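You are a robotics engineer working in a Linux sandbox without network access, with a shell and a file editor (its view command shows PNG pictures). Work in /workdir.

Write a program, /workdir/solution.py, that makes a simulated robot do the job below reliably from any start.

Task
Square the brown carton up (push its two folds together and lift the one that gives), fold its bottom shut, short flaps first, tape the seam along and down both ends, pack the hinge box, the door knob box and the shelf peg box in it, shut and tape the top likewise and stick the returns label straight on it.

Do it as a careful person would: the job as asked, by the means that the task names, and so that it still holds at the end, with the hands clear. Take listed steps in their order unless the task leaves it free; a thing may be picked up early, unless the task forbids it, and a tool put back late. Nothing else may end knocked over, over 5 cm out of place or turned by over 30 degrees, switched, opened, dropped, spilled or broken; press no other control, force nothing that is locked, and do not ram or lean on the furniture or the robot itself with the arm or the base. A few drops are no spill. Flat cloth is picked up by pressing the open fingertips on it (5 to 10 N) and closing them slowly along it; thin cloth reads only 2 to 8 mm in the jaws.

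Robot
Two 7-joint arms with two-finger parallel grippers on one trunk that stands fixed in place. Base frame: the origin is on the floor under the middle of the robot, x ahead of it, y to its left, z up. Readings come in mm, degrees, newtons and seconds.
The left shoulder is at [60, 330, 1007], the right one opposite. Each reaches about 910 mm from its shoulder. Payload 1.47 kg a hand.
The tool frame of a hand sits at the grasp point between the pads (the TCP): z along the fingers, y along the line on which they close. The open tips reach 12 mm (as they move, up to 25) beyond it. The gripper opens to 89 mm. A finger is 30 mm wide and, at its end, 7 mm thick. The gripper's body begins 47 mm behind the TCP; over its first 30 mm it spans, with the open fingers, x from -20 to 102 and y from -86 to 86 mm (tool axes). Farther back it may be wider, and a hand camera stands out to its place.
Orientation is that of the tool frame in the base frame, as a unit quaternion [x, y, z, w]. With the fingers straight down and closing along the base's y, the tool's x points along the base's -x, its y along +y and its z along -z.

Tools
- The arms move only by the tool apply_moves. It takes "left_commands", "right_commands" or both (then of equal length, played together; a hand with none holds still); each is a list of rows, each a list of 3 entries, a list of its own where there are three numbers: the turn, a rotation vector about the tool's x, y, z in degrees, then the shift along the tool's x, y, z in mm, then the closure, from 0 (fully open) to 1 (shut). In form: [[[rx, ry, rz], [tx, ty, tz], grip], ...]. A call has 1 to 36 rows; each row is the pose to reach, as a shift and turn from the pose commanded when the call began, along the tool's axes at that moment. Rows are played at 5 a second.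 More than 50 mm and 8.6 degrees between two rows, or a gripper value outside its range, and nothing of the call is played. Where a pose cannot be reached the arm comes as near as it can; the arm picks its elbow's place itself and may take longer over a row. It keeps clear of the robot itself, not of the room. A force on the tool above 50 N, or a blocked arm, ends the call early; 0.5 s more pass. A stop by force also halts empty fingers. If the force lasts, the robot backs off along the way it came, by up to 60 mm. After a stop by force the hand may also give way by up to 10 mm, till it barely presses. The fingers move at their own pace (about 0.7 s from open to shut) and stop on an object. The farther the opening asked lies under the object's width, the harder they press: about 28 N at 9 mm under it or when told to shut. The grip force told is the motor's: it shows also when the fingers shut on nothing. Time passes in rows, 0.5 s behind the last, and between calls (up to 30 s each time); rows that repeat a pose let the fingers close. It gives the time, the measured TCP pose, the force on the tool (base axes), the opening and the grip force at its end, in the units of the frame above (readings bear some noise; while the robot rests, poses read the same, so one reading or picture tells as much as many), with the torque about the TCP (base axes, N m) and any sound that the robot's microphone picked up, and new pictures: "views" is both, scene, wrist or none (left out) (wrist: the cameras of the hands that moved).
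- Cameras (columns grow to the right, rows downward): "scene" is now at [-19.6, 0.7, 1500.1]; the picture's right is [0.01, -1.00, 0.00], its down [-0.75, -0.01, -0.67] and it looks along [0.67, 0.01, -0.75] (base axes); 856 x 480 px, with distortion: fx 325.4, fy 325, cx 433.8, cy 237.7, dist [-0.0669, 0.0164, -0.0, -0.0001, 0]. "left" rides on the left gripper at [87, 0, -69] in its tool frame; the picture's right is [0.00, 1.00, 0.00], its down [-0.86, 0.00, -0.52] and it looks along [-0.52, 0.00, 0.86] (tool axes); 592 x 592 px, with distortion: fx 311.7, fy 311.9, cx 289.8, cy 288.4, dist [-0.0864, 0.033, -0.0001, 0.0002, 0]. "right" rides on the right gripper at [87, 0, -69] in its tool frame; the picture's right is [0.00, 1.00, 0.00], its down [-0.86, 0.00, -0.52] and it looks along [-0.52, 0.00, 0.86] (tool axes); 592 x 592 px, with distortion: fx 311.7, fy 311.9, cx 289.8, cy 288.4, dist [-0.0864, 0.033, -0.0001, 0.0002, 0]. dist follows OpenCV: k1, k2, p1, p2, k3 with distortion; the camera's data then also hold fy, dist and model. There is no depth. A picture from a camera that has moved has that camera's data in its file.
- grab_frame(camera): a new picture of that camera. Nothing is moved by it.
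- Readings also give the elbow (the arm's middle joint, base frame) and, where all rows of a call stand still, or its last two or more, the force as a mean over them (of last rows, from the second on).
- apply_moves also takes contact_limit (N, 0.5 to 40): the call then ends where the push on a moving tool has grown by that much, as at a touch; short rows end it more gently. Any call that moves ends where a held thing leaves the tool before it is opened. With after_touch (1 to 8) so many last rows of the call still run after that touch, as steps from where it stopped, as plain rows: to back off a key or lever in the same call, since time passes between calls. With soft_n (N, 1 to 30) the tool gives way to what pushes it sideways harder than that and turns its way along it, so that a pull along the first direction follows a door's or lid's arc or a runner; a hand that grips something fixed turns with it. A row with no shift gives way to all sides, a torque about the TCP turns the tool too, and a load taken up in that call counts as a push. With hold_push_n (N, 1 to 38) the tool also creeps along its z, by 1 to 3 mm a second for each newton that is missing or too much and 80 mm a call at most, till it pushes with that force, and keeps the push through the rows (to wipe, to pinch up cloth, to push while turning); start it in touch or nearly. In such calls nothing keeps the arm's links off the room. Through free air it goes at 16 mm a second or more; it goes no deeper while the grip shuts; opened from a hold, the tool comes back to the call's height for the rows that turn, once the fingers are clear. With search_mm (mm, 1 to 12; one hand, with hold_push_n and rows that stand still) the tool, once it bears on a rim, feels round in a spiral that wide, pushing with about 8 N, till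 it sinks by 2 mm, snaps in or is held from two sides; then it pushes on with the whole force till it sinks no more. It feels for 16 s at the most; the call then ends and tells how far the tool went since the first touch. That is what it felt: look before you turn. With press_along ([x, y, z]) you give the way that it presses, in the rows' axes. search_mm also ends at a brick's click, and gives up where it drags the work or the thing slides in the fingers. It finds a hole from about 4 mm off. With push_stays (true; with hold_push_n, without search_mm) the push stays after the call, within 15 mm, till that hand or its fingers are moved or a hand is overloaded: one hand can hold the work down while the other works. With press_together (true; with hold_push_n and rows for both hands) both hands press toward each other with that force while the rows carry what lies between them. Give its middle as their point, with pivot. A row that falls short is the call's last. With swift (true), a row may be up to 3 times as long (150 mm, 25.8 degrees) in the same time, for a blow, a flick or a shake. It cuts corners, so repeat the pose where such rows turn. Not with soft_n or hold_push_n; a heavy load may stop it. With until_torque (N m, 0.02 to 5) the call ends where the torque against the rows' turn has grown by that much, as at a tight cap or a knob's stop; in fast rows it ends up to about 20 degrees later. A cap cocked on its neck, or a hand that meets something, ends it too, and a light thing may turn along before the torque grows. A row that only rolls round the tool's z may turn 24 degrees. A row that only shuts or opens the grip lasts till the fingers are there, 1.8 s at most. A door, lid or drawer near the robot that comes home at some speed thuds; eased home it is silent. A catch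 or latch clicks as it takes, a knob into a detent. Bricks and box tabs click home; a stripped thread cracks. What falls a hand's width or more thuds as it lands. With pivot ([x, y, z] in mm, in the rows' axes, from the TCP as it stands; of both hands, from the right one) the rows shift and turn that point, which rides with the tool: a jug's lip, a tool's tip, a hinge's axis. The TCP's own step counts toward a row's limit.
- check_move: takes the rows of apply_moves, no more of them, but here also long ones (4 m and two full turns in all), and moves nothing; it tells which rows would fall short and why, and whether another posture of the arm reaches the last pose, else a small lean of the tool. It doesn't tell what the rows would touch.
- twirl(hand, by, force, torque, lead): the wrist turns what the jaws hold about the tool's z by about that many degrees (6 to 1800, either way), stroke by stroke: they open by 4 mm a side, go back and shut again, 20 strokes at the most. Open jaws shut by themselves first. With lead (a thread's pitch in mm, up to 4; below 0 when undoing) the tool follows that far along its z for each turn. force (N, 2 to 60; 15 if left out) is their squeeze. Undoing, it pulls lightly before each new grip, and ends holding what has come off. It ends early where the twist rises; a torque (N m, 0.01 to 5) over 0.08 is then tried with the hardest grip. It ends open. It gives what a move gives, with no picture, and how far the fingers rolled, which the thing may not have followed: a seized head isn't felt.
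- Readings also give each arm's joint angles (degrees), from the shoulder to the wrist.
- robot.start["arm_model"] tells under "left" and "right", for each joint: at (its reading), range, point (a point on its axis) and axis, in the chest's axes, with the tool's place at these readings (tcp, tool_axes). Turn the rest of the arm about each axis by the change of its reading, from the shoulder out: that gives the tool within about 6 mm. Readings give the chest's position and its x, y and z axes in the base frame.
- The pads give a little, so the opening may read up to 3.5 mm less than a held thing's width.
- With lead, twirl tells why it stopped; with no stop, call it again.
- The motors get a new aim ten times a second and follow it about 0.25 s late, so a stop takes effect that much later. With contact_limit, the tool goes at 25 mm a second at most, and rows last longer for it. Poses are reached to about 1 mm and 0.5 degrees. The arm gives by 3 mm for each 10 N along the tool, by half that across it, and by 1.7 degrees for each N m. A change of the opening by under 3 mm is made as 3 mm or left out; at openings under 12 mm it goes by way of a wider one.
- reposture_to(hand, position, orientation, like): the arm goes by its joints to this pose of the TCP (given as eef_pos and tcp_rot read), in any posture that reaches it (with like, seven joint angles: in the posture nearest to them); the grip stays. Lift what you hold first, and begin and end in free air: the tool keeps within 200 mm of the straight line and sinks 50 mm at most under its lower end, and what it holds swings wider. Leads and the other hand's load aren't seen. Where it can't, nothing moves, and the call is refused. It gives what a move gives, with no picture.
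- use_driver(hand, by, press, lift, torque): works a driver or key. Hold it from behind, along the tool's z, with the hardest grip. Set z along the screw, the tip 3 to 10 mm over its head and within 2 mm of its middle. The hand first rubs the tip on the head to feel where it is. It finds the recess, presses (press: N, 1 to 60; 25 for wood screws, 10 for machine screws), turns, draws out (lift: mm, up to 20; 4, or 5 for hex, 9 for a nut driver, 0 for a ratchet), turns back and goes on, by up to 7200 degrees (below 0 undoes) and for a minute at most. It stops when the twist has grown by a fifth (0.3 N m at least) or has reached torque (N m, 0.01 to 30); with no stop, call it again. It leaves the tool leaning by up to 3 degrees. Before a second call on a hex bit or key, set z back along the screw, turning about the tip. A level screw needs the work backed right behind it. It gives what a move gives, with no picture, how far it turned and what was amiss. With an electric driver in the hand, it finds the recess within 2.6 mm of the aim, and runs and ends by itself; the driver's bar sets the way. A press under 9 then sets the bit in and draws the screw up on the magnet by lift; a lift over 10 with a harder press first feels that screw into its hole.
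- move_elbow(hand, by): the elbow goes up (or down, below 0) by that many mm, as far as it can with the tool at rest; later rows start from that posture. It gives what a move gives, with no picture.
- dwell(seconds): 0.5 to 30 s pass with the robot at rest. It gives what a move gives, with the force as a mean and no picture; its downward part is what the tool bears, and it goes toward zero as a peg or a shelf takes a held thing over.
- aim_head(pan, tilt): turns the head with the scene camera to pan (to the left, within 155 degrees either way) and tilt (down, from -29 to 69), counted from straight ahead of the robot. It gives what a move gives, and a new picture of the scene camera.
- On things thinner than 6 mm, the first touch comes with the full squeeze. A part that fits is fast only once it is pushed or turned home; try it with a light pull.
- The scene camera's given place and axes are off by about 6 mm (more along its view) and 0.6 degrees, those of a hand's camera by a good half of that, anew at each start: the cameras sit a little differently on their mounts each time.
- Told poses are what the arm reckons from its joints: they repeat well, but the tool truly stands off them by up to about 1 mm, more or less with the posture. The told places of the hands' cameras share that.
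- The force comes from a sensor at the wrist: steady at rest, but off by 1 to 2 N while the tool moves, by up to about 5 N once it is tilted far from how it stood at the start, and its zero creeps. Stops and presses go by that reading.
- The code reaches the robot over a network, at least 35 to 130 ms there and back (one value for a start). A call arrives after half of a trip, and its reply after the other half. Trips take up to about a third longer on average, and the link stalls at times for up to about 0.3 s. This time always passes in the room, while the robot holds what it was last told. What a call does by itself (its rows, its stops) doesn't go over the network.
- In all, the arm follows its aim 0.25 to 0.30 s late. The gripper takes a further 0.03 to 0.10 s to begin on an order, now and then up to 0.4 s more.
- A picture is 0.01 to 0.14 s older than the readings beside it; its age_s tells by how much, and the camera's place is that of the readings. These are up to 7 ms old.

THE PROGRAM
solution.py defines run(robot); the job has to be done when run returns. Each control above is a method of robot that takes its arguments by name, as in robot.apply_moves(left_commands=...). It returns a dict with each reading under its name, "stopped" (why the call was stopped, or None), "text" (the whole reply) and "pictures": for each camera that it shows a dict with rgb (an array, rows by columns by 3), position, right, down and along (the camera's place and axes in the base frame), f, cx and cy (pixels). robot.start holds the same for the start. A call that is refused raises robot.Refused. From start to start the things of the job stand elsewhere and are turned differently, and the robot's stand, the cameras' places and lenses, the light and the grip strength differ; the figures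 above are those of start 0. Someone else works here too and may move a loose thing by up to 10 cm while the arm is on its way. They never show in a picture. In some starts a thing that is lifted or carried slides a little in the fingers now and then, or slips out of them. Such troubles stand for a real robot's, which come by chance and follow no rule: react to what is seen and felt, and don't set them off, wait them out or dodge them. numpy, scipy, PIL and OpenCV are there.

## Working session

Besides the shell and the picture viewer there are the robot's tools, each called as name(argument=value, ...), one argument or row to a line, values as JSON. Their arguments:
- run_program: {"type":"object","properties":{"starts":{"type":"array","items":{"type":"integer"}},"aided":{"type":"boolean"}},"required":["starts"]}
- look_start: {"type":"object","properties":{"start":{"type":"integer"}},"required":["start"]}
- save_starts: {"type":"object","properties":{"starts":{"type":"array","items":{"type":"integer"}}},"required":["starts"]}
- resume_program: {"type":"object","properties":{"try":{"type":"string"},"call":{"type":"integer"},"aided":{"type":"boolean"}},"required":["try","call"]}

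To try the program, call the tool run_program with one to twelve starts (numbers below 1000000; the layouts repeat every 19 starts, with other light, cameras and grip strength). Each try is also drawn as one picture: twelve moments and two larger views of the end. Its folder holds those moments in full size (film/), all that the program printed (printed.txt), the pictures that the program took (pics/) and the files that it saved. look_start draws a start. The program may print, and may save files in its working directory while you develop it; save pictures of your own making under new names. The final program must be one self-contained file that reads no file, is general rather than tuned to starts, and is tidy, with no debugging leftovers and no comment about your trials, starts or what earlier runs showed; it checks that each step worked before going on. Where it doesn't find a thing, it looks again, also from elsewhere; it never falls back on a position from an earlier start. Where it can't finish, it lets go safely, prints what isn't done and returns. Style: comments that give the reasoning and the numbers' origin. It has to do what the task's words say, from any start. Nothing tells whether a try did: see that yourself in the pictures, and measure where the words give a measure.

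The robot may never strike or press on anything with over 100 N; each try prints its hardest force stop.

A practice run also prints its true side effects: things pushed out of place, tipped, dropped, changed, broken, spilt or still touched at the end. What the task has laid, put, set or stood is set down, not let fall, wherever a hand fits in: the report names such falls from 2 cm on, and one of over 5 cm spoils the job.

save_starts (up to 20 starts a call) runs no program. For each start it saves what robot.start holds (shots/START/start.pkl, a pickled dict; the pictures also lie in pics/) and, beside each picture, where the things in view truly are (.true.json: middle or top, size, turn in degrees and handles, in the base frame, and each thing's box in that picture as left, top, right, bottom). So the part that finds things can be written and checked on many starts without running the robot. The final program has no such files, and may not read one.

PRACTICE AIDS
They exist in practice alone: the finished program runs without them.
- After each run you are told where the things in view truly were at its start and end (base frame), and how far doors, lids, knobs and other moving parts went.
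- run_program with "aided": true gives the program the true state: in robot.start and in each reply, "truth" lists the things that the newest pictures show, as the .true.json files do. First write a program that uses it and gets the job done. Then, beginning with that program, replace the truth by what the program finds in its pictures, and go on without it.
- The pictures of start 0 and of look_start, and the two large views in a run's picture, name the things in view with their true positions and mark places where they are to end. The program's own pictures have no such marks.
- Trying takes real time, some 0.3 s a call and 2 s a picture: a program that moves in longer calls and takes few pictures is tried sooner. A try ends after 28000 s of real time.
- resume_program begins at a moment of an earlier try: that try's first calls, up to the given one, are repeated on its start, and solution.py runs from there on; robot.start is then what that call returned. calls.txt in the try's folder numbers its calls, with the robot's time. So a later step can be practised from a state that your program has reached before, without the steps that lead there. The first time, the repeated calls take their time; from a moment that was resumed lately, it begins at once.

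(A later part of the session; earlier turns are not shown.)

```bash
cd /workdir; cat src/06*; sed -n 1,330p src/07*
```

```text
# ---------------------------------------------------------------- how the hands meet the work

def leaning(towards, degrees, camera_side):
    """Fingers down, their tips ahead in a level direction."""
    return frame(towards * sin(degrees) - UP * cos(degrees), camera_side)


def riding(pose, thing, goal):
    """The way of a hand that keeps its hold while a thing slides and turns to a goal."""
    return [shifted(swung(pose, thing.place, UP, wrap(goal.yaw - thing.yaw) * share),
                    (goal.place - thing.place) * share) for share in np.linspace(0, 1, 9)]


def is_at(thing, goal, distance, degrees):
    return norm(thing.place - goal.place) < distance and abs(wrap(thing.yaw - goal.yaw)) < degrees


def squaring_ways(flat, left_tip, right_tip, give=0.7):
    """The left tips stay behind their fold; the right ones ride up with the fold that gives.
    Each arm gives way by `give` mm for each newton of the push."""
    ways = {LEFT: [], RIGHT: []}
    # The creases start at 16 to 24 N and need less as the lever grows. The fingers lean away
    # from the rising walls, the right tips creep under the corner, and both hands drift to
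    # the right to make room for the left one's lean.
    for skew, push, left_lean, right_lean, under in (
            (2.5, 29, 7, 8, 0), (4, 29, 7, 8, 0), (8, 26, 7, 8, 0), (13, 17, 7, 8, 0), (20, 12, 7, 8, 0),
            (30, 9, 7, 10, 0), (40, 7, 10, 15, 1), (50, 4, 18, 20, 3), (60, 3, 28, 25, 6),
            (75, 1, 38, 30, 8), (88, 0, 45, 35, 10), (96, 0, 48, 35, 10)):
        wall = flat.along * cos(skew) + UP * sin(skew)
        drift = flat.along * 0.8 * SHORT * (1 - cos(skew))
        ways[LEFT].append(fingertips(
            left_tip + drift + flat.along * push * give + UP * (7 * sin(left_lean) - 0.8),
            leaning(flat.along, left_lean, -flat.across)))
        ways[RIGHT].append(fingertips(
            right_tip + drift - flat.along * (push * give + SHORT) + wall * (SHORT - under) - UP * 5.2,
            leaning(-flat.along, right_lean, flat.across)))
    return ways


def at_flap(hinge, out, fold, radius):
    """Where fingertips meet a flap, and its outer normal there. A flap that leans out
    is lifted by its edge, with the tips as far under that as when it stands upright."""
    if fold < 0:
        return hinge + FLAP * (UP * cos(fold) - out * sin(fold)) - UP * (FLAP - radius), out
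    return hinge + radius * (UP * cos(fold) - out * sin(fold)), out * cos(fold) + UP * sin(fold)


def pushing(place, normal, R):
    """Shut fingers on a face; their tips' edges lie 13 from the middle, and half the card is 2."""
    return fingertips(place + normal * (2 + 13 * abs(normal @ R[:, 0])), R)


def rearward(carton):
    """Back along the seam, but not quite: the wrist cannot turn the camera right at its shoulder."""
    return heading(carton.yaw + 196)


def short_flap_way(carton, rim, hand):
    """Card springs back by about 72 degrees, so a flap folded by 166 stays level. At the end the
    finger lies along the flap and presses on its hinge, which centres a carton that has slid."""
    out, now = -SIDE[hand] * carton.along, min(carton.state[4 if hand == LEFT else 5], 60)
    camera_side = rearward(carton) if hand == LEFT else out
    way = [pushing(*at_flap(carton.place + 112 * out + (rim - 3) * UP, out, fold,
                            np.interp(fold, (120, 166), (56, 51))),
                   leaning(-out, np.interp(fold, (0, 70, 115, 166), (0, 18, 18, 12)), camera_side))
           for fold in np.linspace(now - 15, 166, 19)]
    return [*way, shifted(way[-1], 4 * out)]


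def long_flap_ways(carton, rim):
    """The right hand folds its flap ahead. The left one, a little open, folds its own with the
    outer finger and ends astride the seam, so that it alone holds both flaps down."""
    def left(fold):
        place, normal = at_flap(carton.at(-75, 77, rim), carton.across, fold, 57)
        return fingertips(place + 2 * normal - 17 * carton.across + 4 * UP,
                          leaning(carton.along, 15, rearward(carton)), 34)

    def right(fold):
        return pushing(*at_flap(carton.at(-5, -77, rim), -carton.across, fold, 52),
                       leaning(carton.across, 35, -carton.across))

    start = np.minimum(carton.state[6:], 45) - 8
    keys = np.maximum([start, (-25, -25), (0, 0), (15, 15), (40, 45), (45, 90), (70, 94), (90, 94),
                       (97, 94)], start)
    folds = np.vstack([np.linspace(a, b, 5)[1:] for a, b in zip(keys, keys[1:]) if (a != b).any()])
    return {LEFT: [shifted(left(start[0]), 6 * carton.across), *map(left, folds[:, 0])],
            RIGHT: [shifted(right(start[1]), -6 * carton.across), *map(right, folds[:, 1])]}


def on_wall(middle, hand, raised, up=UP, half=75):
    """Both open fingertips on a long wall of a carton that lies along x. The hand is raised
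    from the wall's normal towards `up`, and rolls on the tips' edges, 13 from their middle."""
    inward = -SIDE[hand] * Y
    R = frame(inward * cos(raised) - up * sin(raised), inward * sin(raised) + up * cos(raised))
    return middle - inward * half + 13 * np.sign(raised) * (up - R[:, 0]) - 13 * R[:, 2], R, 0


def box_grasp(box, name, side, along=0):
    """Across its width, 15 down from its top; the lean lifts the camera clear of the rest."""
    _, _, width, height = BOXES[name]
    side = box.along * np.sign(box.along @ side)
    return fingertips(box.at(along, 0, BENCH + height - 15), leaning(side, 6, side), width + 22)


def pitch_of(R):
    """How far the fingers lean towards the camera's side."""
    return np.degrees(np.arctan2(R[2, 0], -R[2, 2]))


# The gun is held slantwise from behind, its handle against the palm, which bears its weight.
GUN_GRIP = vec(35, 0, 2), frame(vec(sin(47), 0, -cos(47)), X)
LEG = 42                        # how far down each end the roller goes


def with_gun(grip, carton, top, track):
    """The tool's way for a track of the gun: its roller's middle along the seam and over the
    top, and how far its handle leans from upright towards the robot, the way that it travels."""
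    way = []
    for along, over, lean in track:
        nose = carton.along * sin(lean) - UP * cos(lean)
        axes = np.column_stack([nose, np.cross(nose, carton.across), -carton.across])
        way.append((carton.at(along, 0, top + over) + axes @ (grip[0] - ROLLER), axes @ grip[1]))
    return way


def label_grip(along, pitch, side):
    """Fingers along a label, one above it and one under it, the camera to its left or right."""
    return frame(along * cos(pitch) - UP * sin(pitch), side * np.cross(UP, along))


# ---------------------------------------------------------------- the job

SHUT = 95, 95, 90, 90       # the four flaps' folds
CARD = 1.5, 6               # what the jaws read on one flap


class Job:
    """The steps. Each starts from what it sees, so that it can be tried again, and checks its end."""

    def __init__(self, robot):
        self.robot, self.body = robot, Body(robot)
        self.mounts = {camera: np.zeros(6) for camera in (*HANDS, 'scene')}
        self.views, self.seen = [], None
        self.bench = self.gun = self.label = self.carton = None
        self.gun_home = self.gun_rest = None
        self.boxes, self.sites = {}, {}

    @property
    def rim(self):
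        """The height of the standing carton's upper hinges."""
        return self.carton.corners()[0][:, 2].max()

    # ------------------------------------------------------------ looking

    def look(self, *cameras):
        return [View(self.robot.grab_frame(camera=camera)['pictures'][camera], self.mounts[camera])
                for camera in cameras]

    def stand_back(self, target, *hands):
        """Takes the hands to their porches, open and pointing at a place, as their cameras then do."""
        self.body.travel({hand: [(PORCH[hand], frame(target - PORCH[hand], self.body.aim[hand][1][:, 0])
                                  @ turn(Y, 5), 0)] for hand in hands})

    def carton_views(self):
        """The carton from three sides; the pictures hold until it is handled."""
        if self.carton is not self.seen:
            self.stand_back(at_height(self.carton.place, BENCH + 90), *HANDS)
            self.views = self.look(LEFT, RIGHT, 'scene')
        return self.views

    def from_above(self, place, height):
        """A picture straight down, which shows a standing flap against the bench."""
        pose = camera_pose(at_height(place, height), place, self.body.outward(RIGHT, place))
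        self.body.travel({RIGHT: [(*pose, 0)]})
        return self.look(RIGHT)

    def see_carton(self, *rivals, views=None):
        """Fits the carton as expected or in a rival shape; if none fits well, all round about too."""
        views = self.views = views or self.carton_views()
        shapes = [self.carton, *rivals]
        found = best_fit([shape.moved(*shape.state) for shape in shapes], views, 24)
        if found.match < 0.45:
            found = best_fit([found] + [
                shape.moved(*(shape.place + 70 * heading(way))[:2], shape.yaw + twist)
                for shape in shapes for way in range(0, 360, 60) for twist in (-15, 15)], views, 40)
        require(found.match > 0.2, 'the carton is not seen')
        self.carton = self.seen = found
        return found

    def expect(self, *flaps):
        """Notes the folds that a move should have given the standing carton's flaps."""
        self.carton = self.carton.moved(*self.carton.state[:4], *flaps)

    def fixtures(self):
        return self.gun.put(GUN) + self.label.put(FEEDER)

    def locate(self, thing, views, taken):
        """Someone may have moved it meanwhile, so it is also searched for."""
        return best_fit([thing.moved(*thing.state), search(thing, views, self.bench, taken)], views, 10)

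    def find_again(self, thing, views, taken=()):
        found = self.locate(thing, views, taken)
        require(found.match > 0.3, 'a thing is not seen where it lay, nor near by')
        return found

    def overviews(self):
        """Gives ever more pictures of the whole bench, from above and from the head."""
        views = []
        for ahead, aside in ((530, 0), (600, 110), (470, -80)):
            ways = {hand: [] for hand in HANDS}
            for hand, way in ways.items():
                for roll in (0, 50, -50):
                    place = vec(ahead, -115 + SIDE[hand] * (265 + aside), 1190) + 60 * heading(roll)
                    way.append((*camera_pose(place, place - UP + 0.1 * heading(roll), heading(roll)), 0))
            self.body.travel(ways)
            for poses in zip(*ways.values()):
                self.body.move({hand: [pose] for hand, pose in zip(HANDS, poses)})
                views += self.look(*HANDS)
            self.stand_back(vec(620, -150, BENCH), *HANDS)
            views += self.look('scene')
            yield views

    def take_stock(self):
        """Finds the loose things anew, after trouble that may have scattered them."""
        for views in self.overviews():
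            gun, *boxes = things = [self.locate(self.gun, views, [])] + [
                self.locate(box, views, self.fixtures()) for box in self.boxes.values()]
            if gun.match > 0.3:
                self.gun = gun
            self.boxes.update({name: box for name, box in zip(self.boxes, boxes) if box.match > 0.25})
            if min(thing.match for thing in things) > 0.35:
                break

    def survey(self):
        """Finds everything from above, and fits the cameras' mounts by what they all see."""
        self.robot.aim_head(pan=-12, tilt=50)
        mounts = [(self.mounts[hand], vec(2.5, 2.5, 2.5, 0.25, 0.25, 0.25)) for hand in HANDS]
        mounts.append((self.mounts['scene'], vec(4, 4, 7, 0.5, 0.5, 0.5)))
        for views in self.overviews():
            self.bench, taken, things = bench_top(views), [], []
            for thing in (tape_gun(), flat_carton(), label_sheet(FEEDER_TOP), *map(small_box, BOXES)):
                things.append(search(thing, views, self.bench, taken))
                taken += things[-1].corners() if taken else things[-1].put(GUN)
            fit(things, views, 12, mounts)
            if min(thing.match for thing in things) > 0.4:
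                break
        require(min(thing.match for thing in things) > 0.3, 'not all things are seen')
        self.gun, flat, self.label, *boxes = things
        self.boxes = dict(zip(BOXES, boxes))
        self.label.state[2] = wrap(self.label.yaw, 180)     # its free end is towards the robot

        def slots(guess):       # the dark slots between the flaps of the upper two walls
            points = [guess.at(-s, t, BENCH + 10) for s in range(29, 46, 2) for t in (-110, -90, -70, 70, 90, 110)]
            return sum(view.shows('dark', points).sum() for view in views)

        self.carton = max(flat, flat.moved(*flat.place[:2], wrap(flat.yaw + 180)), key=slots)
        self.choose_sites()

    def choose_sites(self):
        """The wishes suit the arms best: folds to the left and right, seam towards the left arm."""
        def choose(site, wish, yaws, more=()):
            return site.choose(wish, yaws, self.fixtures() + list(more), self.bench, self.body.arms)

        before_label = self.label.put([patch((-210, -100), (-55, 55))])     # the hand that takes it
        self.sites = {'squaring': choose(squaring_site(), self.carton.state, range(-100, -49, 6)),
                      'shearing': choose(shearing_site(), (605, -170, -80), range(-90, -59, 10)),
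                      'taping': choose(taping_site(), (605, -170, -35), range(-55, -34, 4), before_label),
                      'packing': choose(packing_site(), (590, -130, 0), (0,))}

    # ------------------------------------------------------------ moves that several steps share

    def come_down(self, ways, height):
        """Brings the hands over their ways' starts and gently down to them."""
        self.body.travel({hand: [shifted(way[0], height * UP), *way] for hand, way in ways.items()})
        touched = self.body.move({hand: way[:1] for hand, way in ways.items()}, step=15, contact_limit=5)
        require(not touched, 'the fingers met something on their way down')

    def rise(self, height, *hands):
        """Up, and a little towards the shoulders, since the reach shortens with the height."""
        self.body.shift({hand: height * (UP - 0.15 * self.body.outward(hand, self.body.aim[hand][0]))
                         for hand in hands}, step=30)

    def holds(self, widths, *hands):
        return all(widths[0] < self.body.width(hand) < widths[1] for hand in hands)

    def pinch(self, ways):
        """Takes upright flaps from above; gives the ways with the fingers shut."""
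        self.come_down({hand: [(*way[0][:2], closure(40)), *way] for hand, way in ways.items()}, 55)
        self.body.grip(0, *ways)
        require(self.holds(CARD, *ways), 'the fingers missed a flap')

    def unpinch(self, *hands):
        self.body.grip(30, *hands)
        self.rise(70, *hands)

    def drag(self, hand, thing, goal, over, newtons):
        """Slides a thing to a goal under the fingertips, which start from a pose over it."""
        body = self.body
        self.come_down({hand: riding(over, thing, goal)}, 100)
        body.press(hand, newtons, body.force(hand))
        body.go(hand, *riding(body.aim[hand], thing, goal), step=10, swing=3)
        self.rise(100, hand)

    def let_go(self):
        """After trouble: sets a box down, frees the fingers, rises and puts the gun back."""
        body, self.seen = self.body, None
        body.settle(*HANDS)
        if LEFT in body.load:
            body.shift({LEFT: (BENCH - body.aim[LEFT][0][2]) * UP}, step=5, contact_limit=2)
            del body.load[LEFT]
        for hand in HANDS:
            if hand not in body.load:
                body.grip(min(FULL_OPENING, body.width(hand) + 16), hand)
            self.rise(np.clip(1030 + 100 * (hand in body.load) - body.aim[hand][0][2], 0, 200), hand)
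        if RIGHT in body.load:
            self.stand_back(at_height(self.carton.place, BENCH + 90), LEFT)
            self.return_gun()

    # ------------------------------------------------------------ the small boxes

    def hindrances(self, name):
        others = [part for other, box in self.boxes.items() if other != name for part in box.corners()]
        return others + self.fixtures() + self.carton.corners()

    def roomiest(self, name, poses):
        """The first of the poses that leaves the left hand 8 of room, else the best one."""
        poses = map(self.body.arms[LEFT].within_reach, poses)
        return max(poses, key=lambda pose: min(8, hand_room(pose, self.hindrances(name))))

    def grasp_for(self, name, side):
        return self.roomiest(name, [box_grasp(self.boxes[name], name, side, along)
                                    for along in (0, -7, 7, -14, 14)])

    def free_place(self, name, twists, needed=()):
        box = self.boxes[name]
        return parking_site().choose(box.state, box.yaw + vec(*twists), [*self.hindrances(name), *needed],
                                     self.bench, self.body.arms)

    def slide_free(self, name, site):
        box = self.boxes[name]
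        sides = [turn(UP, roll) @ self.body.outward(LEFT, box.place) for roll in (0, -60, 60, -120, 120)]
        over = self.roomiest(name, [
            fingertips(box.at(0, 0, BENCH + BOXES[name][3] + 20), leaning(side, 6, side), 16) for side in sides])
        self.drag(LEFT, box, site, over, 4)
        self.boxes[name] = box.moved(*site.state)

    def reach_for_box(self, name, onward):
        """Brings the fingers down beside a box, such that the arm can follow onward(grasp).
        Gives the grasp, or None if the box had to be slid free first or has moved meanwhile."""
        body, box = self.body, self.boxes[name]
        grasps = [grasp for grasp in (self.grasp_for(name, box.along), self.grasp_for(name, -box.along))
                  if pitch_of(grasp[1]) > 3 and abs(body.roll(LEFT, grasp)) < 150]
        roomy = [grasp for grasp in grasps if hand_room(grasp, self.hindrances(name)) >= 0]
        way = body.easiest(LEFT, [[shifted(grasp, 170 * UP), grasp, shifted(grasp, 210 * UP), *onward(grasp)]
                                  for grasp in roomy or grasps])
        body.travel({LEFT: way})
        for height in (55, 0, None):
            self.boxes[name] = self.find_again(self.boxes[name], self.look(LEFT), self.fixtures())
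            grasp = self.grasp_for(name, way[0][1][:, 0])
            if height is None or not is_at(self.boxes[name], box, 20, 12):
                break
            site = box if roomy else self.free_place(name, [0])
            if not is_at(site, box, 15, 12):
                return self.slide_free(name, site)
            body.go(LEFT, shifted(grasp, max(height, 22) * UP), step=25)
            body.go(LEFT, shifted(grasp, height * UP), step=15, contact_limit=4)
        if norm(body.pose(LEFT)[0] - grasp[0]) < 8:
            return grasp
        return self.rise(np.clip(900 - body.aim[LEFT][0][2], 0, 150), LEFT)

    def take_box(self, name, onward):
        """Lifts a box. Gives a function for the tool's pose that has it stand at a place."""
        body = self.body
        grasp = next(filter(None, (self.reach_for_box(name, onward) for _ in range(4))), None)
        require(grasp, 'the fingers found no way down beside it')
        for width in BOXES[name][2:]:       # after a fall it may lie on its side
            body.grip(width - 6, LEFT)      # light enough for a card box
            if self.holds((width - 4, width + 3), LEFT):
                body.load[LEFT] = body.width(LEFT)
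                break
        require(LEFT in body.load, 'it is not between the fingers')
        place, R = body.pose(LEFT)
        side, pitch = unit(np.cross(UP, R[:, 1])), pitch_of(R)
        foot = leaning(side, pitch, side).T @ (at_height(self.boxes[name].place, BENCH) - place) * (1, 0, 1)
        away = unit(self.boxes[name].place - self.label.place)       # from under the label's free end
        body.go(LEFT, shifted(grasp[:2], 10 * UP), shifted(grasp[:2], 30 * UP + 15 * away), step=10)
        self.rise(180, LEFT)

        def setting(place, side, tilt=0):
            R = turn(side, tilt) @ leaning(side, pitch, side)
            return place - R @ foot, R

        return setting

    def set_box_down(self, pose):
        """From 22 over its place, more than it can have slid in the fingers, down to a touch."""
        body = self.body
        body.go(LEFT, shifted(pose, 22 * UP), step=20)
        require(body.go(LEFT, shifted(pose, -12 * UP), step=3, contact_limit=1.5), 'it came to rest on nothing')
        body.grip(body.load.pop(LEFT) + 8, LEFT)
        body.shift({LEFT: -35 * body.aim[LEFT][1][:, 2]}, step=10)

    def clear_the_way(self):
        """Moves aside the boxes that lie where the carton and the hands need room."""
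        needed = [part for site in self.sites.values() for part in site.corners()]
        for name in BOXES:
            if least(room_round(needed + self.carton.corners()), self.boxes[name].corners())[0] > 12:
                continue
            box, site = self.boxes[name], self.free_place(name, (0, -30, 30, -60, 60, 90), needed)
            setting = self.take_box(name, lambda grasp: riding(shifted(grasp, 160 * UP), box, site))
            pose = setting(at_height(site.place, BENCH), site.along * np.sign(
                site.along @ turn(UP, site.yaw - box.yaw) @ self.body.aim[LEFT][1][:, 0]))
            self.body.go(LEFT, shifted(pose, 160 * UP))
            self.set_box_down(pose)
            self.rise(110, LEFT)
            self.boxes[name] = self.find_again(box.moved(*site.state), self.look(LEFT), self.fixtures())
            require(is_at(self.boxes[name], site, 25, 181), f'the {name} is not where it was put')

    def pack(self, name, along, floor):
        """Lays a box across the carton; the hand tilts so that its body stays over the middle."""
        def over():
            return carton.at(0, 12, 960), leaning(-carton.across, 15, -carton.across)

        def way_over(start):    # half way the hand is half turned, the way round that the wrist allows
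            half = turn(UP, (body.roll(LEFT, over()) - body.roll(LEFT, start)) / 2)
            return [(at_height((start[0] + over()[0]) / 2, 965), half @ start[1]), over()]

        body, carton = self.body, self.carton
        if least(room_round(carton.corners()[:1]), self.boxes[name].corners())[0] < -20:
            del self.boxes[name]
            return print(f'The {name} lies in the carton already.')
        self.stand_back(at_height(carton.place, BENCH + 90), RIGHT)
        setting = self.take_box(name, lambda grasp: [*way_over(grasp), shifted(over(), -180 * UP)])
        body.go(LEFT, *way_over(body.aim[LEFT]), step=30)
        carton = self.see_carton(views=self.look(RIGHT, 'scene'))
        pose = setting(carton.at(along, 6, floor), -carton.across, 9 * np.sign(along))
        body.go(LEFT, over(), (at_height(pose[0], 850), pose[1]), step=20)
        self.set_box_down(pose)
        body.go(LEFT, over())
        packed = carton.moved(*carton.at(along, 6, 0)[:2], carton.yaw + 90)
        face = [packed.at(s, t, floor + BOXES[name][3]) for s in range(-30, 31, 6) for t in range(-18, 19, 6)]
        require(self.look(LEFT)[0].shows(BOXES[name][0], face).mean() > 0.1, 'it is not seen in the carton')
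        del self.boxes[name]

    # ------------------------------------------------------------ making up the carton

    def drag_flat(self, site):
        """Slides the flat carton under the open fingertips, by a sixth of a turn at most."""
        flat = self.carton
        goal = flat.moved(*site.place[:2], flat.yaw + np.clip(wrap(site.yaw - flat.yaw), -60, 60))
        R = frame(-UP, flat.across * np.sign(flat.across[0]))
        self.drag(RIGHT, flat, goal, fingertips(flat.at(30, 0, BENCH + 22), R, FULL_OPENING), 8)
        self.carton = goal

    def square_up(self):
        body, site = self.body, self.sites['squaring']
        for _ in range(5):
            flat = self.see_carton()
```

```bash
cd /workdir; sed -n 331,740p src/07*
```

```text
            skew = flat.state[3] if len(flat.state) > 3 else 0
            if skew > 22:
                return
            if skew:        # an earlier try has left it all but flat
                flat = self.carton = flat_carton().moved(*flat.at(SHORT / 2, 0, 0)[:2], flat.yaw)
            if skew > 6 or is_at(flat, site, 18, 8):
                break
            self.drag_flat(site)
        tips = {hand: flat.at(-SIDE[hand] * (FLAT_HALF + 19), 0, BENCH + 17) for hand in HANDS}
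        ways = squaring_ways(flat, *[at_height(tips[hand], BENCH + 4) for hand in HANDS])
        self.come_down({hand: [fingertips(tips[hand], way[0][1]), *way] for hand, way in ways.items()}, 90)
        # The left tips stand on the bench. The right ones stay 5 over it, where they meet the
        # upper wall's whole edge, and push the carton against the left ones.
        for hand, lift in ((LEFT, 0.5), (RIGHT, 5)):
            body.shift({hand: -24 * UP}, step=1.5, contact_limit=2)
            require(abs(body.tip(hand)[2] - BENCH) < 4.5, 'the fingertips did not reach the bench')
            body.shift({hand: lift * UP})
        unloaded = body.force(RIGHT)

        def push():
            return (body.force(RIGHT) - unloaded) @ flat.along

        body.shift({LEFT: 13 * flat.along}, step=3)
        require(body.shift({RIGHT: -35 * flat.along}, step=3, contact_limit=3), 'no fold was felt')
        tips = body.tip(LEFT), body.tip(RIGHT)
        body.shift({hand: 15 * SIDE[hand] * flat.along for hand in HANDS}, step=3)
        require(push() > 8, 'the fingers slipped off the fold')
        ways = squaring_ways(flat, *tips, min(1, 15 / push()))
        body.move({hand: way[:4] for hand, way in ways.items()}, step=3)
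        require(push() > 1.5, 'the fingers slipped off the fold')
        body.move({hand: way[4:] for hand, way in ways.items()}, step=6, swing=4)
        body.move({hand: way[:-6:-1] for hand, way in ways.items()}, step=10, swing=5)
        body.shift({LEFT: -8 * flat.along, RIGHT: 30 * flat.along - 20 * UP}, step=6)
        body.shift({LEFT: -20 * flat.along + 60 * UP, RIGHT: 20 * flat.along + 30 * UP}, step=15)
        self.rise(130, *HANDS)
        self.carton = lying_tube(flat.at(-35, 0, 0), flat.yaw, 40)
        tube = self.see_carton(flat)
        require(len(tube.state) > 3 and tube.state[3] > 22, 'the carton has not opened')

    def stand_up(self):
        """Lifts the upper wall's near flap, so that the carton comes to stand on its far flaps."""
        body, site, skew = self.body, self.sites['shearing'], self.carton.state[3]
        standing = standing_carton(BOTTOM_RIM, site.at(0, 77, 0) - 77 * heading(site.yaw + skew), site.yaw, skew)
        tube = self.see_carton(standing)
        if len(tube.state) > 4:
            return
        skew = tube.state[3]
        height = SHORT * sin(skew) + 4
        # slantwise from the left, and from above, which keeps the wrist off the bench
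        level = frame(tube.across * cos(39) + tube.along * sin(39), tube.along)
        start = tube.at(SHORT * cos(skew) - 80, -121, BENCH + height), turn(tube.along, -22) @ level
        way = []
        for angle in range(10, 91, 5):      # 248 from the pinch to the far flaps' edges
            place = start[0] + (site.at(-80, 77, 0) - start[0]) * angle / 90
            z = BENCH + 248 * sin(angle) + height * cos(angle) + 15 * sin(angle) ** 0.5
            way.append((at_height(place, z), turn(UP, wrap(site.yaw - tube.yaw) * angle / 90)
                        @ turn(tube.along, -max(angle, 22)) @ level))
        before = (*shifted(start, -60 * start[1][:, 2]), closure(36))
        self.come_down({LEFT: [before, start, *way]}, 100)
        require(not body.go(LEFT, start, step=15, contact_limit=4), "the fingers met the flap's edge")
        body.go(LEFT, (*shifted(start, 16 * UP), 1), step=5)
        body.grip(0, LEFT)
        require(self.holds(CARD, LEFT), 'the fingers missed the flap')
        body.go(LEFT, *way, step=20)
        require(self.holds(CARD, LEFT), 'the flap slipped out')
        body.shift({LEFT: -24 * UP}, step=3, contact_limit=2)
        self.unpinch(LEFT)
        self.carton = standing
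        require(len(self.see_carton(tube).state) > 4, 'the carton does not stand')

    def shear(self):
        """Leans the walls over the other way by as much as they spring back, till they stay square."""
        body, carton = self.body, self.see_carton()
        skew = carton.state[3]
        far = at_height(carton.place + 77 * heading(carton.yaw + skew), BENCH + 228)

        def near(angle):
            return fingertips(far - 154 * heading(carton.yaw + angle) + 55 * carton.along,
                              leaning(-carton.along, 30, -carton.along))

        hold = fingertips(far - 64 * carton.along, leaning(carton.along, 39, carton.along))
        if abs(skew - 90) > 5:
            beyond = 154 if skew < 90 else 45
            way = [near(angle) for angle in np.r_[np.linspace(skew, beyond, 20), np.linspace(beyond, 90, 10)]]
            self.pinch({LEFT: [hold], RIGHT: way})
            body.go(RIGHT, *way, step=15)
            self.unpinch(*HANDS)
            self.carton = standing_carton(self.rim, far - 77 * carton.across, carton.yaw)
            skew = self.see_carton().state[3]
        require(abs(skew - 91) < 9, 'the carton is not square')

    def bring_to_taping(self):
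        """Slides it by its short flaps, turned short by the 6 degrees that folding turns it on."""
        carton, site = self.see_carton(), self.sites['taping']
        goal = carton.moved(*site.place[:2], site.yaw - 5)
        ways = {}
        for hand in HANDS:      # the fingers lean away from the shoulder, which lengthens the reach
            place = carton.at(-SIDE[hand] * 112, 0, self.rim + 45)
            lean = 20 * self.body.outward(hand, place) @ carton.across
            ways[hand] = riding(fingertips(place, leaning(carton.across, lean, -SIDE[hand] * carton.across)),
                                carton, goal)
        self.pinch(ways)
        self.body.move(ways, step=20, swing=5)
        self.unpinch(*HANDS)
        self.carton = goal
        require(is_at(self.see_carton(), goal, 25, 10), 'the carton has not come along')

    def fold_short_flaps(self):
        body, carton = self.body, self.see_carton()
        ways = {hand: short_flap_way(carton, self.rim, hand) for hand in HANDS}
        self.come_down(ways, 45)
        body.move(ways, step=15)
        body.shift({hand: 8 * SIDE[hand] * carton.along for hand in HANDS})
        body.shift({hand: 80 * UP + 20 * SIDE[hand] * carton.along for hand in HANDS}, step=15)
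        self.rise(110, *HANDS)
        self.expect(95, 95)
        views = self.carton_views() + self.from_above(carton.place, self.rim + 300)
        carton = self.see_carton(views=views)
        for end in (-112, 112):     # from above, a flap that still stood would hide the bench beyond it
            blade = [carton.at(end, t, self.rim + z) for t in range(-50, 51, 10) for z in (45, 55, 65)]
            if views[-1].shows('card', blade).mean() > 0.75:
                self.expect(0, 0)
                raise Trouble('a short flap still stands')

    # ------------------------------------------------------------ taping

    def take_gun(self):
        """Gives the tool's pose in the gun's frame."""
        body = self.body

        def grasp():
            axes = turn(UP, self.gun.yaw)
            return self.gun.at(0, 0, HANDLE_HEIGHT) + axes @ GUN_GRIP[0], axes @ GUN_GRIP[1], closure(53)

        body.travel({RIGHT: [shifted(grasp(), 170 * UP), grasp(), shifted(grasp(), 250 * UP)]})
        for _ in range(7):
            self.gun = self.find_again(self.gun, self.look(RIGHT))
            off = body.aim[RIGHT][0] - grasp()[0]
            if norm(off[:2]) > 12:
                body.go(RIGHT, shifted(body.aim[RIGHT], (150 - off[2]) * UP), shifted(grasp(), 150 * UP))
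            elif off[2] > 70:
                body.go(RIGHT, shifted(grasp(), 55 * UP), step=25)
            else:
                break
        body.go(RIGHT, shifted(grasp(), 22 * UP), shifted(grasp(), -8 * UP), step=3, contact_limit=2)
        require(norm(body.pose(RIGHT)[0] - grasp()[0]) < 7, 'the palm did not meet the handle')
        body.grip(0, RIGHT)
        require(self.holds((18, 25), RIGHT), 'the handle is not between the fingers')
        body.load[RIGHT] = body.width(RIGHT)
        self.gun_home = self.gun_home or self.gun       # also after a fall it goes back to its place
        self.gun_rest = riding(body.pose(RIGHT), self.gun, self.gun_home)[-1]
        place = turn(UP, -self.gun.yaw) @ (body.pose(RIGHT)[0] - self.gun.at(0, 0, HANDLE_HEIGHT))
        return place * (1, 0, 1), GUN_GRIP[1]

    def return_gun(self):
        body, rest = self.body, self.gun_rest
        body.travel({RIGHT: [shifted(rest, 200 * UP), rest]})
        body.go(RIGHT, shifted(rest, 40 * UP), step=25)
        body.go(RIGHT, shifted(rest, -6 * UP), step=3, contact_limit=3)
        del body.load[RIGHT]
        self.gun, self.gun_home = self.gun_home, None
        body.grip(53, RIGHT)
        body.shift({RIGHT: 170 * UP}, step=30)

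    def shut_and_tape(self):
        if min(self.carton.state[6:]) > 75 and not self.tape_fault():
            return      # the trouble in an earlier try came after the taping
        body, carton, top = self.body, self.see_carton(), self.rim + 2
        ways = long_flap_ways(carton, self.rim)
        self.come_down(ways, 60 - min(0, *carton.state[6:]) * 0.6)
        unloaded = body.force(LEFT)
        require(not body.move(ways, step=15, contact_limit=20), 'the long flaps do not give')
        body.shift({RIGHT: 100 * UP - 60 * carton.across})
        body.press(LEFT, 12, unloaded)
        self.carton = carton.moved(*carton.place[:2], carton.yaw + 4, carton.state[3], *SHUT)
        self.stand_back(at_height(carton.place, top - 40), RIGHT)
        views = self.look(RIGHT, 'scene') + self.from_above(carton.at(130, -30, 0), top + 290)
        carton = self.see_carton(views=views)
        require(min(carton.state[6:]) > 75, 'the long flaps are not down')

        grip = self.take_gun()
        body.press(LEFT, 12, unloaded)      # a touch of one hand takes the push out of both
        body.shift({RIGHT: 50 * UP}, step=8)
        body.shift({RIGHT: 200 * UP}, step=25)

        def track(*points):
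            return with_gun(grip, carton, top, points)

        def roll_on_wall(way, inward, newtons):
            """The tape sticks only where the roller presses, so it feels for each end wall."""
            body.press(RIGHT, newtons, body.force(RIGHT), inward)
            felt = body.aim[RIGHT][0] - way[0][0]
            body.go(RIGHT, *[shifted(pose, felt) for pose in way], step=5)
            return felt

        down = track((190, 90, 30), (150, 20, 15), (140, -LEG, 8), (126, -LEG, 8))
        far_end = track((116, -LEG, 8), (116, -3, 8), (115, 1, 12), (113, 3, 16), (90, 3, 20), (50, 3, 25))
        seam = track((0, 4, 30), (-50, 4, 40), (-100, 4, 45), (-114, 4, 48), (-122, 4, 50), (-130, -1, 51),
                     (-134, -6, 52), (-134, -16, 52))
        near_end = track((-122, -16, 52), (-122, -LEG, 52))
        tear_off = track((-150, -LEG, 52), (-200, -40, 52), (-235, 0, 52), (-235, 80, 45))
        body.travel({RIGHT: down + far_end + seam + tear_off})
        body.go(RIGHT, *down, step=15, swing=4)
        felt = roll_on_wall(far_end, -carton.along, 7.5)     # a new strip takes from about 4 N on
        # The tape now holds the flaps; the left hand makes way, and holds the carton against the roller.
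        body.shift({LEFT: 70 * UP - 10 * carton.along + 20 * carton.across})
        R = frame(0.3 * carton.along - carton.across - 1.1 * UP, -carton.along)
        self.come_down({LEFT: [fingertips(carton.at(-30, 58, top + 18), R)]}, 50)
        body.press(LEFT, 11, body.force(LEFT))
        body.go(RIGHT, *[shifted(pose, felt) for pose in seam], step=6)
        roll_on_wall(near_end, carton.along, 6)
        body.go(RIGHT, *tear_off, step=10)
        body.shift({LEFT: 60 * UP - 25 * carton.along})
        self.stand_back(at_height(carton.place, top - 40), LEFT)
        self.return_gun()
        self.seen = None
        fault = self.tape_fault()
        require(not fault, fault)

    def tape_fault(self):
        """Says what is amiss with the tape, if anything."""
        carton, top = self.see_carton(self.carton.moved(*self.carton.state[:6], 50, 50)), self.rim + 2
        if min(carton.state[6:]) < 75:
            return 'the flaps have sprung open'
        # from beyond the far end the camera, which is tilted towards the fingers, sees that wall
        pose = fingertips(carton.at(165, 0, top + 35), leaning(carton.along, 12, carton.along), FULL_OPENING)
        self.body.travel({RIGHT: [shifted(pose, 60 * UP), pose]})
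        self.body.go(RIGHT, pose)
        views = self.views + self.look(RIGHT)
        self.rise(70, RIGHT)
        strips = {'along the seam': (UP, [carton.at(s, 0, top) for s in range(-100, 101, 10)])}
        for end, side in (('near', -1), ('far', 1)):
            strips[f'down the {end} end'] = side * carton.along, [
                carton.at(side * 114, 0, top - z) for z in range(12, 37, 4)]

        def contrast(view, strip):      # 0.2 in the shade and 1 in the light, if it covers both flaps
            return np.min([np.mean([view.warmth(strip + side * t * carton.across)
                                    - view.warmth(strip + side * (t + 38) * carton.across)
                                    for t in (7, 10, 13)], axis=0) for side in (-1, 1)], axis=0)

        for where, (normal, strip) in strips.items():
            seen = [contrast(view, strip) > 0.08 for view in views
                    if unit(view.camera()[0] - strip[0]) @ normal > 0.2]
            if np.any(seen, axis=0).mean() < 0.85:
                return f'no tape is seen {where}'
        return None

    # ------------------------------------------------------------ the other way up

    def is_turned_over(self):
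        """Its outline is the same either way up; the tape's leg on the near wall tells which."""
        carton = self.see_carton(self.carton.moved(*self.sites['packing'].state))
        high, low = self.views[-1].warmth([carton.at(-114, 0, z) for z in (BOTTOM_RIM - 25, BENCH + 25)])
        rim, flaps = (TOP_RIM, (0, 0, 0, 0)) if low > high else (BOTTOM_RIM, SHUT)
        self.carton = self.seen = standing_carton(rim, carton.place, carton.yaw, carton.state[3], flaps)
        return low > high

    def turn_over(self):
        """Between the hands' open fingertips it is turned along x, lifted and rolled end over end."""
        if self.is_turned_over():
            return
        body, carton, site = self.body, self.carton, self.sites['packing']
        middle = at_height(carton.place, BENCH + 112)       # just over the lower flaps' hinges
        aloft = at_height(site.place, BENCH + 212)

        def turning(hand, yaw, gap=0):      # one fingertip, 51 from the middle, pushes it round
            shift = SIDE[hand] * (51 * (X - heading(yaw)) + (79 + gap) * heading(yaw + 90))
            return on_wall(middle + shift, hand, 45, half=0)

        ways = {hand: [turning(hand, carton.yaw, 25), *[turning(hand, yaw) for yaw in np.linspace(carton.yaw, 0, 8)],
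                       on_wall(middle, hand, 45), on_wall(middle + 100 * UP, hand, 45),
                       *[on_wall(aloft, hand, raised) for raised in np.linspace(45, 0, 9)],
                       *[on_wall(aloft, hand, 0, turn(Y, roll) @ UP) for roll in range(6, 181, 6)],
                       *[on_wall(aloft, hand, raised, -UP) for raised in np.linspace(-5, -65, 11)],
                       on_wall(aloft - 125 * UP, hand, -65, -UP)] for hand in HANDS}
        self.come_down(ways, 130)
        body.move({hand: way[1:10] for hand, way in ways.items()}, step=6)
        body.move({hand: way[10:] for hand, way in ways.items()}, step=25)
        body.shift({hand: -22 * UP for hand in HANDS}, step=4)
        body.shift({hand: 20 * SIDE[hand] * Y for hand in HANDS}, step=7)
        self.rise(170, *HANDS)
        self.seen = None
        require(self.is_turned_over(), 'the carton has not turned over')

    def spread_long_flaps(self):
        """Bent out by 102 they stay at about 45, which leaves the gripper room. The light carton
        would follow the finger, so the other hand holds it back from inside, as low as it can."""
        for hand, other in (HANDS, HANDS[::-1]):
            carton = self.see_carton()
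            folds, out = dict(zip(HANDS, carton.state[6:])), SIDE[hand] * carton.across
            if folds[hand] < -35:
                continue
            hinge = carton.at(0, 0, self.rim + 2) + 77 * out
            way = [pushing(hinge + 55 * (UP * cos(fold) - out * sin(fold)),
                           -out * cos(fold) - UP * sin(fold), leaning(-out, 20, out))
                   for fold in np.r_[np.linspace(folds[hand] + 16, -102, 14), np.linspace(-90, -20, 7)]]
            stop = pushing(hinge - 152 * out + (-12 if folds[other] < -35 else 18) * UP, out, leaning(out, 6, -out))
            ways = {hand: way, other: [shifted(stop, 14 * out)] + [stop] * (len(way) - 1)}
            self.come_down(ways, 95)
            self.body.move(ways, step=15)
            self.body.shift({other: 10 * out})
            self.rise(120, *HANDS)
            self.expect(*carton.state[4:6], *{**folds, hand: -45}.values())
            self.see_carton(carton)
        require(max(self.carton.state[6:]) < -25, 'the flaps have not stayed apart')

    # ------------------------------------------------------------ the label

    def stick_label(self):
        """Takes it by its free end, sets its far end down and lays it back along the seam."""
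        body, carton, top = self.body, self.see_carton(), self.rim + 2

        def over(along, height, side, opening=0):
            return fingertips(carton.at(along, -34, top + height), label_grip(carton.along, 45, side), opening)

        def grasp(side):
            return fingertips(self.label.at(-43, 0, FEEDER_TOP), label_grip(self.label.along, 25, side), 30)

        def laying(side):       # 97 from the fingertips to the far end, which stays where it first touches
            return ([over(0, height, side) for height in (150, 95, 78)]
                    + [over(57 - 97 * cos(slope), 97 * sin(slope), side) for slope in (40, 25, 12)])

        way = body.easiest(LEFT, [[shifted(grasp(side), -60 * self.label.along + 150 * UP), grasp(side),
                                   shifted(grasp(side), 180 * UP), *laying(side), over(-110, 80, side)]
                                  for side in (1, -1)])
        side = np.sign(way[0][1][:, 0] @ self.label.across)
        body.travel({LEFT: way})
        self.label = self.find_again(self.label, self.look(LEFT, 'scene'))
        self.label.state[2] = wrap(self.label.yaw, 180)
        pose, ahead = grasp(side), self.label.along
        body.go(LEFT, shifted(pose, -60 * ahead + 15 * UP), step=25)
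        require(not body.go(LEFT, shifted(pose, -25 * ahead), pose, step=8, contact_limit=4), 'the fingers met the feeder')
        body.grip(0, LEFT)
        require(self.holds((0.4, 3), LEFT), 'the label is not between the fingers')
        body.go(LEFT, *[shifted(pose[:2], along * ahead + height * UP)      # peels it off its liner
                        for along, height in ((0, 10), (8, 30), (25, 60), (30, 100), (0, 180))], step=10)
        body.go(LEFT, laying(side)[0], step=25)
        body.go(LEFT, *laying(side)[1:], step=6)
        body.go(LEFT, over(-40, 14, side, 14), step=3)
        body.grip(14, LEFT)
        body.go(LEFT, over(-70, 15, side, 14), step=3)
        body.go(LEFT, over(-110, 80, side, 14), step=10)
        self.seen = None

    def press_label(self):
        body, carton, top = self.body, self.see_carton(), self.rim + 2
        label = label_sheet(top).moved(*carton.at(0, -34, 0)[:2], carton.yaw)
        label = self.find_again(label, self.views, self.fixtures())
        require(is_at(label, carton, 60, 181) and abs(wrap(label.yaw - carton.yaw, 180)) < 6,
                'the label does not lie straight on the carton')
        along = label.along * np.sign(label.along @ carton.along)
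        dabs = [fingertips(at_height(label.place, top + 14) + s * along, leaning(along, 8, along), 40)
                for s in (42, 14, -14, -42)]
        self.come_down({RIGHT: dabs}, 80)
        for dab in dabs:
            body.go(RIGHT, dab)
            body.shift({RIGHT: -24 * UP}, step=3, contact_limit=5)
            body.go(RIGHT, dab)
        self.rise(80, RIGHT)
        self.stand_back(at_height(carton.place, top), RIGHT)

    def steps(self):
        def closing(end):
            return [(f'turning the carton to shut its {end}', self.bring_to_taping),
                    (f"folding the {end}'s short flaps", self.fold_short_flaps),
                    (f'shutting and taping the {end}', self.shut_and_tape)]

        # Two boxes lie side by side on the short flaps, 9 over the bench; the third lies on them.
        return [('finding the things', self.survey),
                ('clearing room for the carton', self.clear_the_way),
                ('squaring the carton up', self.square_up),
                ('standing it up', self.stand_up),
                ('setting its walls square', self.shear),
                *closing('bottom'),
                ('turning it over', self.turn_over),
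                ('spreading its flaps', self.spread_long_flaps),
                ('packing the hinge box', lambda: self.pack('hinge box', -33, BENCH + 9)),
                ('packing the door knob box', lambda: self.pack('door knob box', 33, BENCH + 9)),
                ('packing the shelf peg box', lambda: self.pack('shelf peg box', 0, BENCH + 45)),
                *closing('top'),
                ('sticking the label on', self.stick_label),
                ('pressing the label down', self.press_label)]


def attempt(robot, text, action):
    try:
        action()
        return True
    except (Trouble, robot.Refused) as trouble:
        print(f'Trouble in {text}: {trouble}')
        return False


def run(robot):
    job = Job(robot)
    steps = job.steps()
    for index, (text, step) in enumerate(steps):
        for _ in range(8):
            if attempt(robot, text, step):
                break
            if attempt(robot, 'letting go', job.let_go) and job.sites:
                attempt(robot, 'looking round', job.take_stock)
        else:
            print('Not done:', '; '.join(text for text, _ in steps[index:]))
            return
    print('The carton is packed, taped and labelled.')
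```

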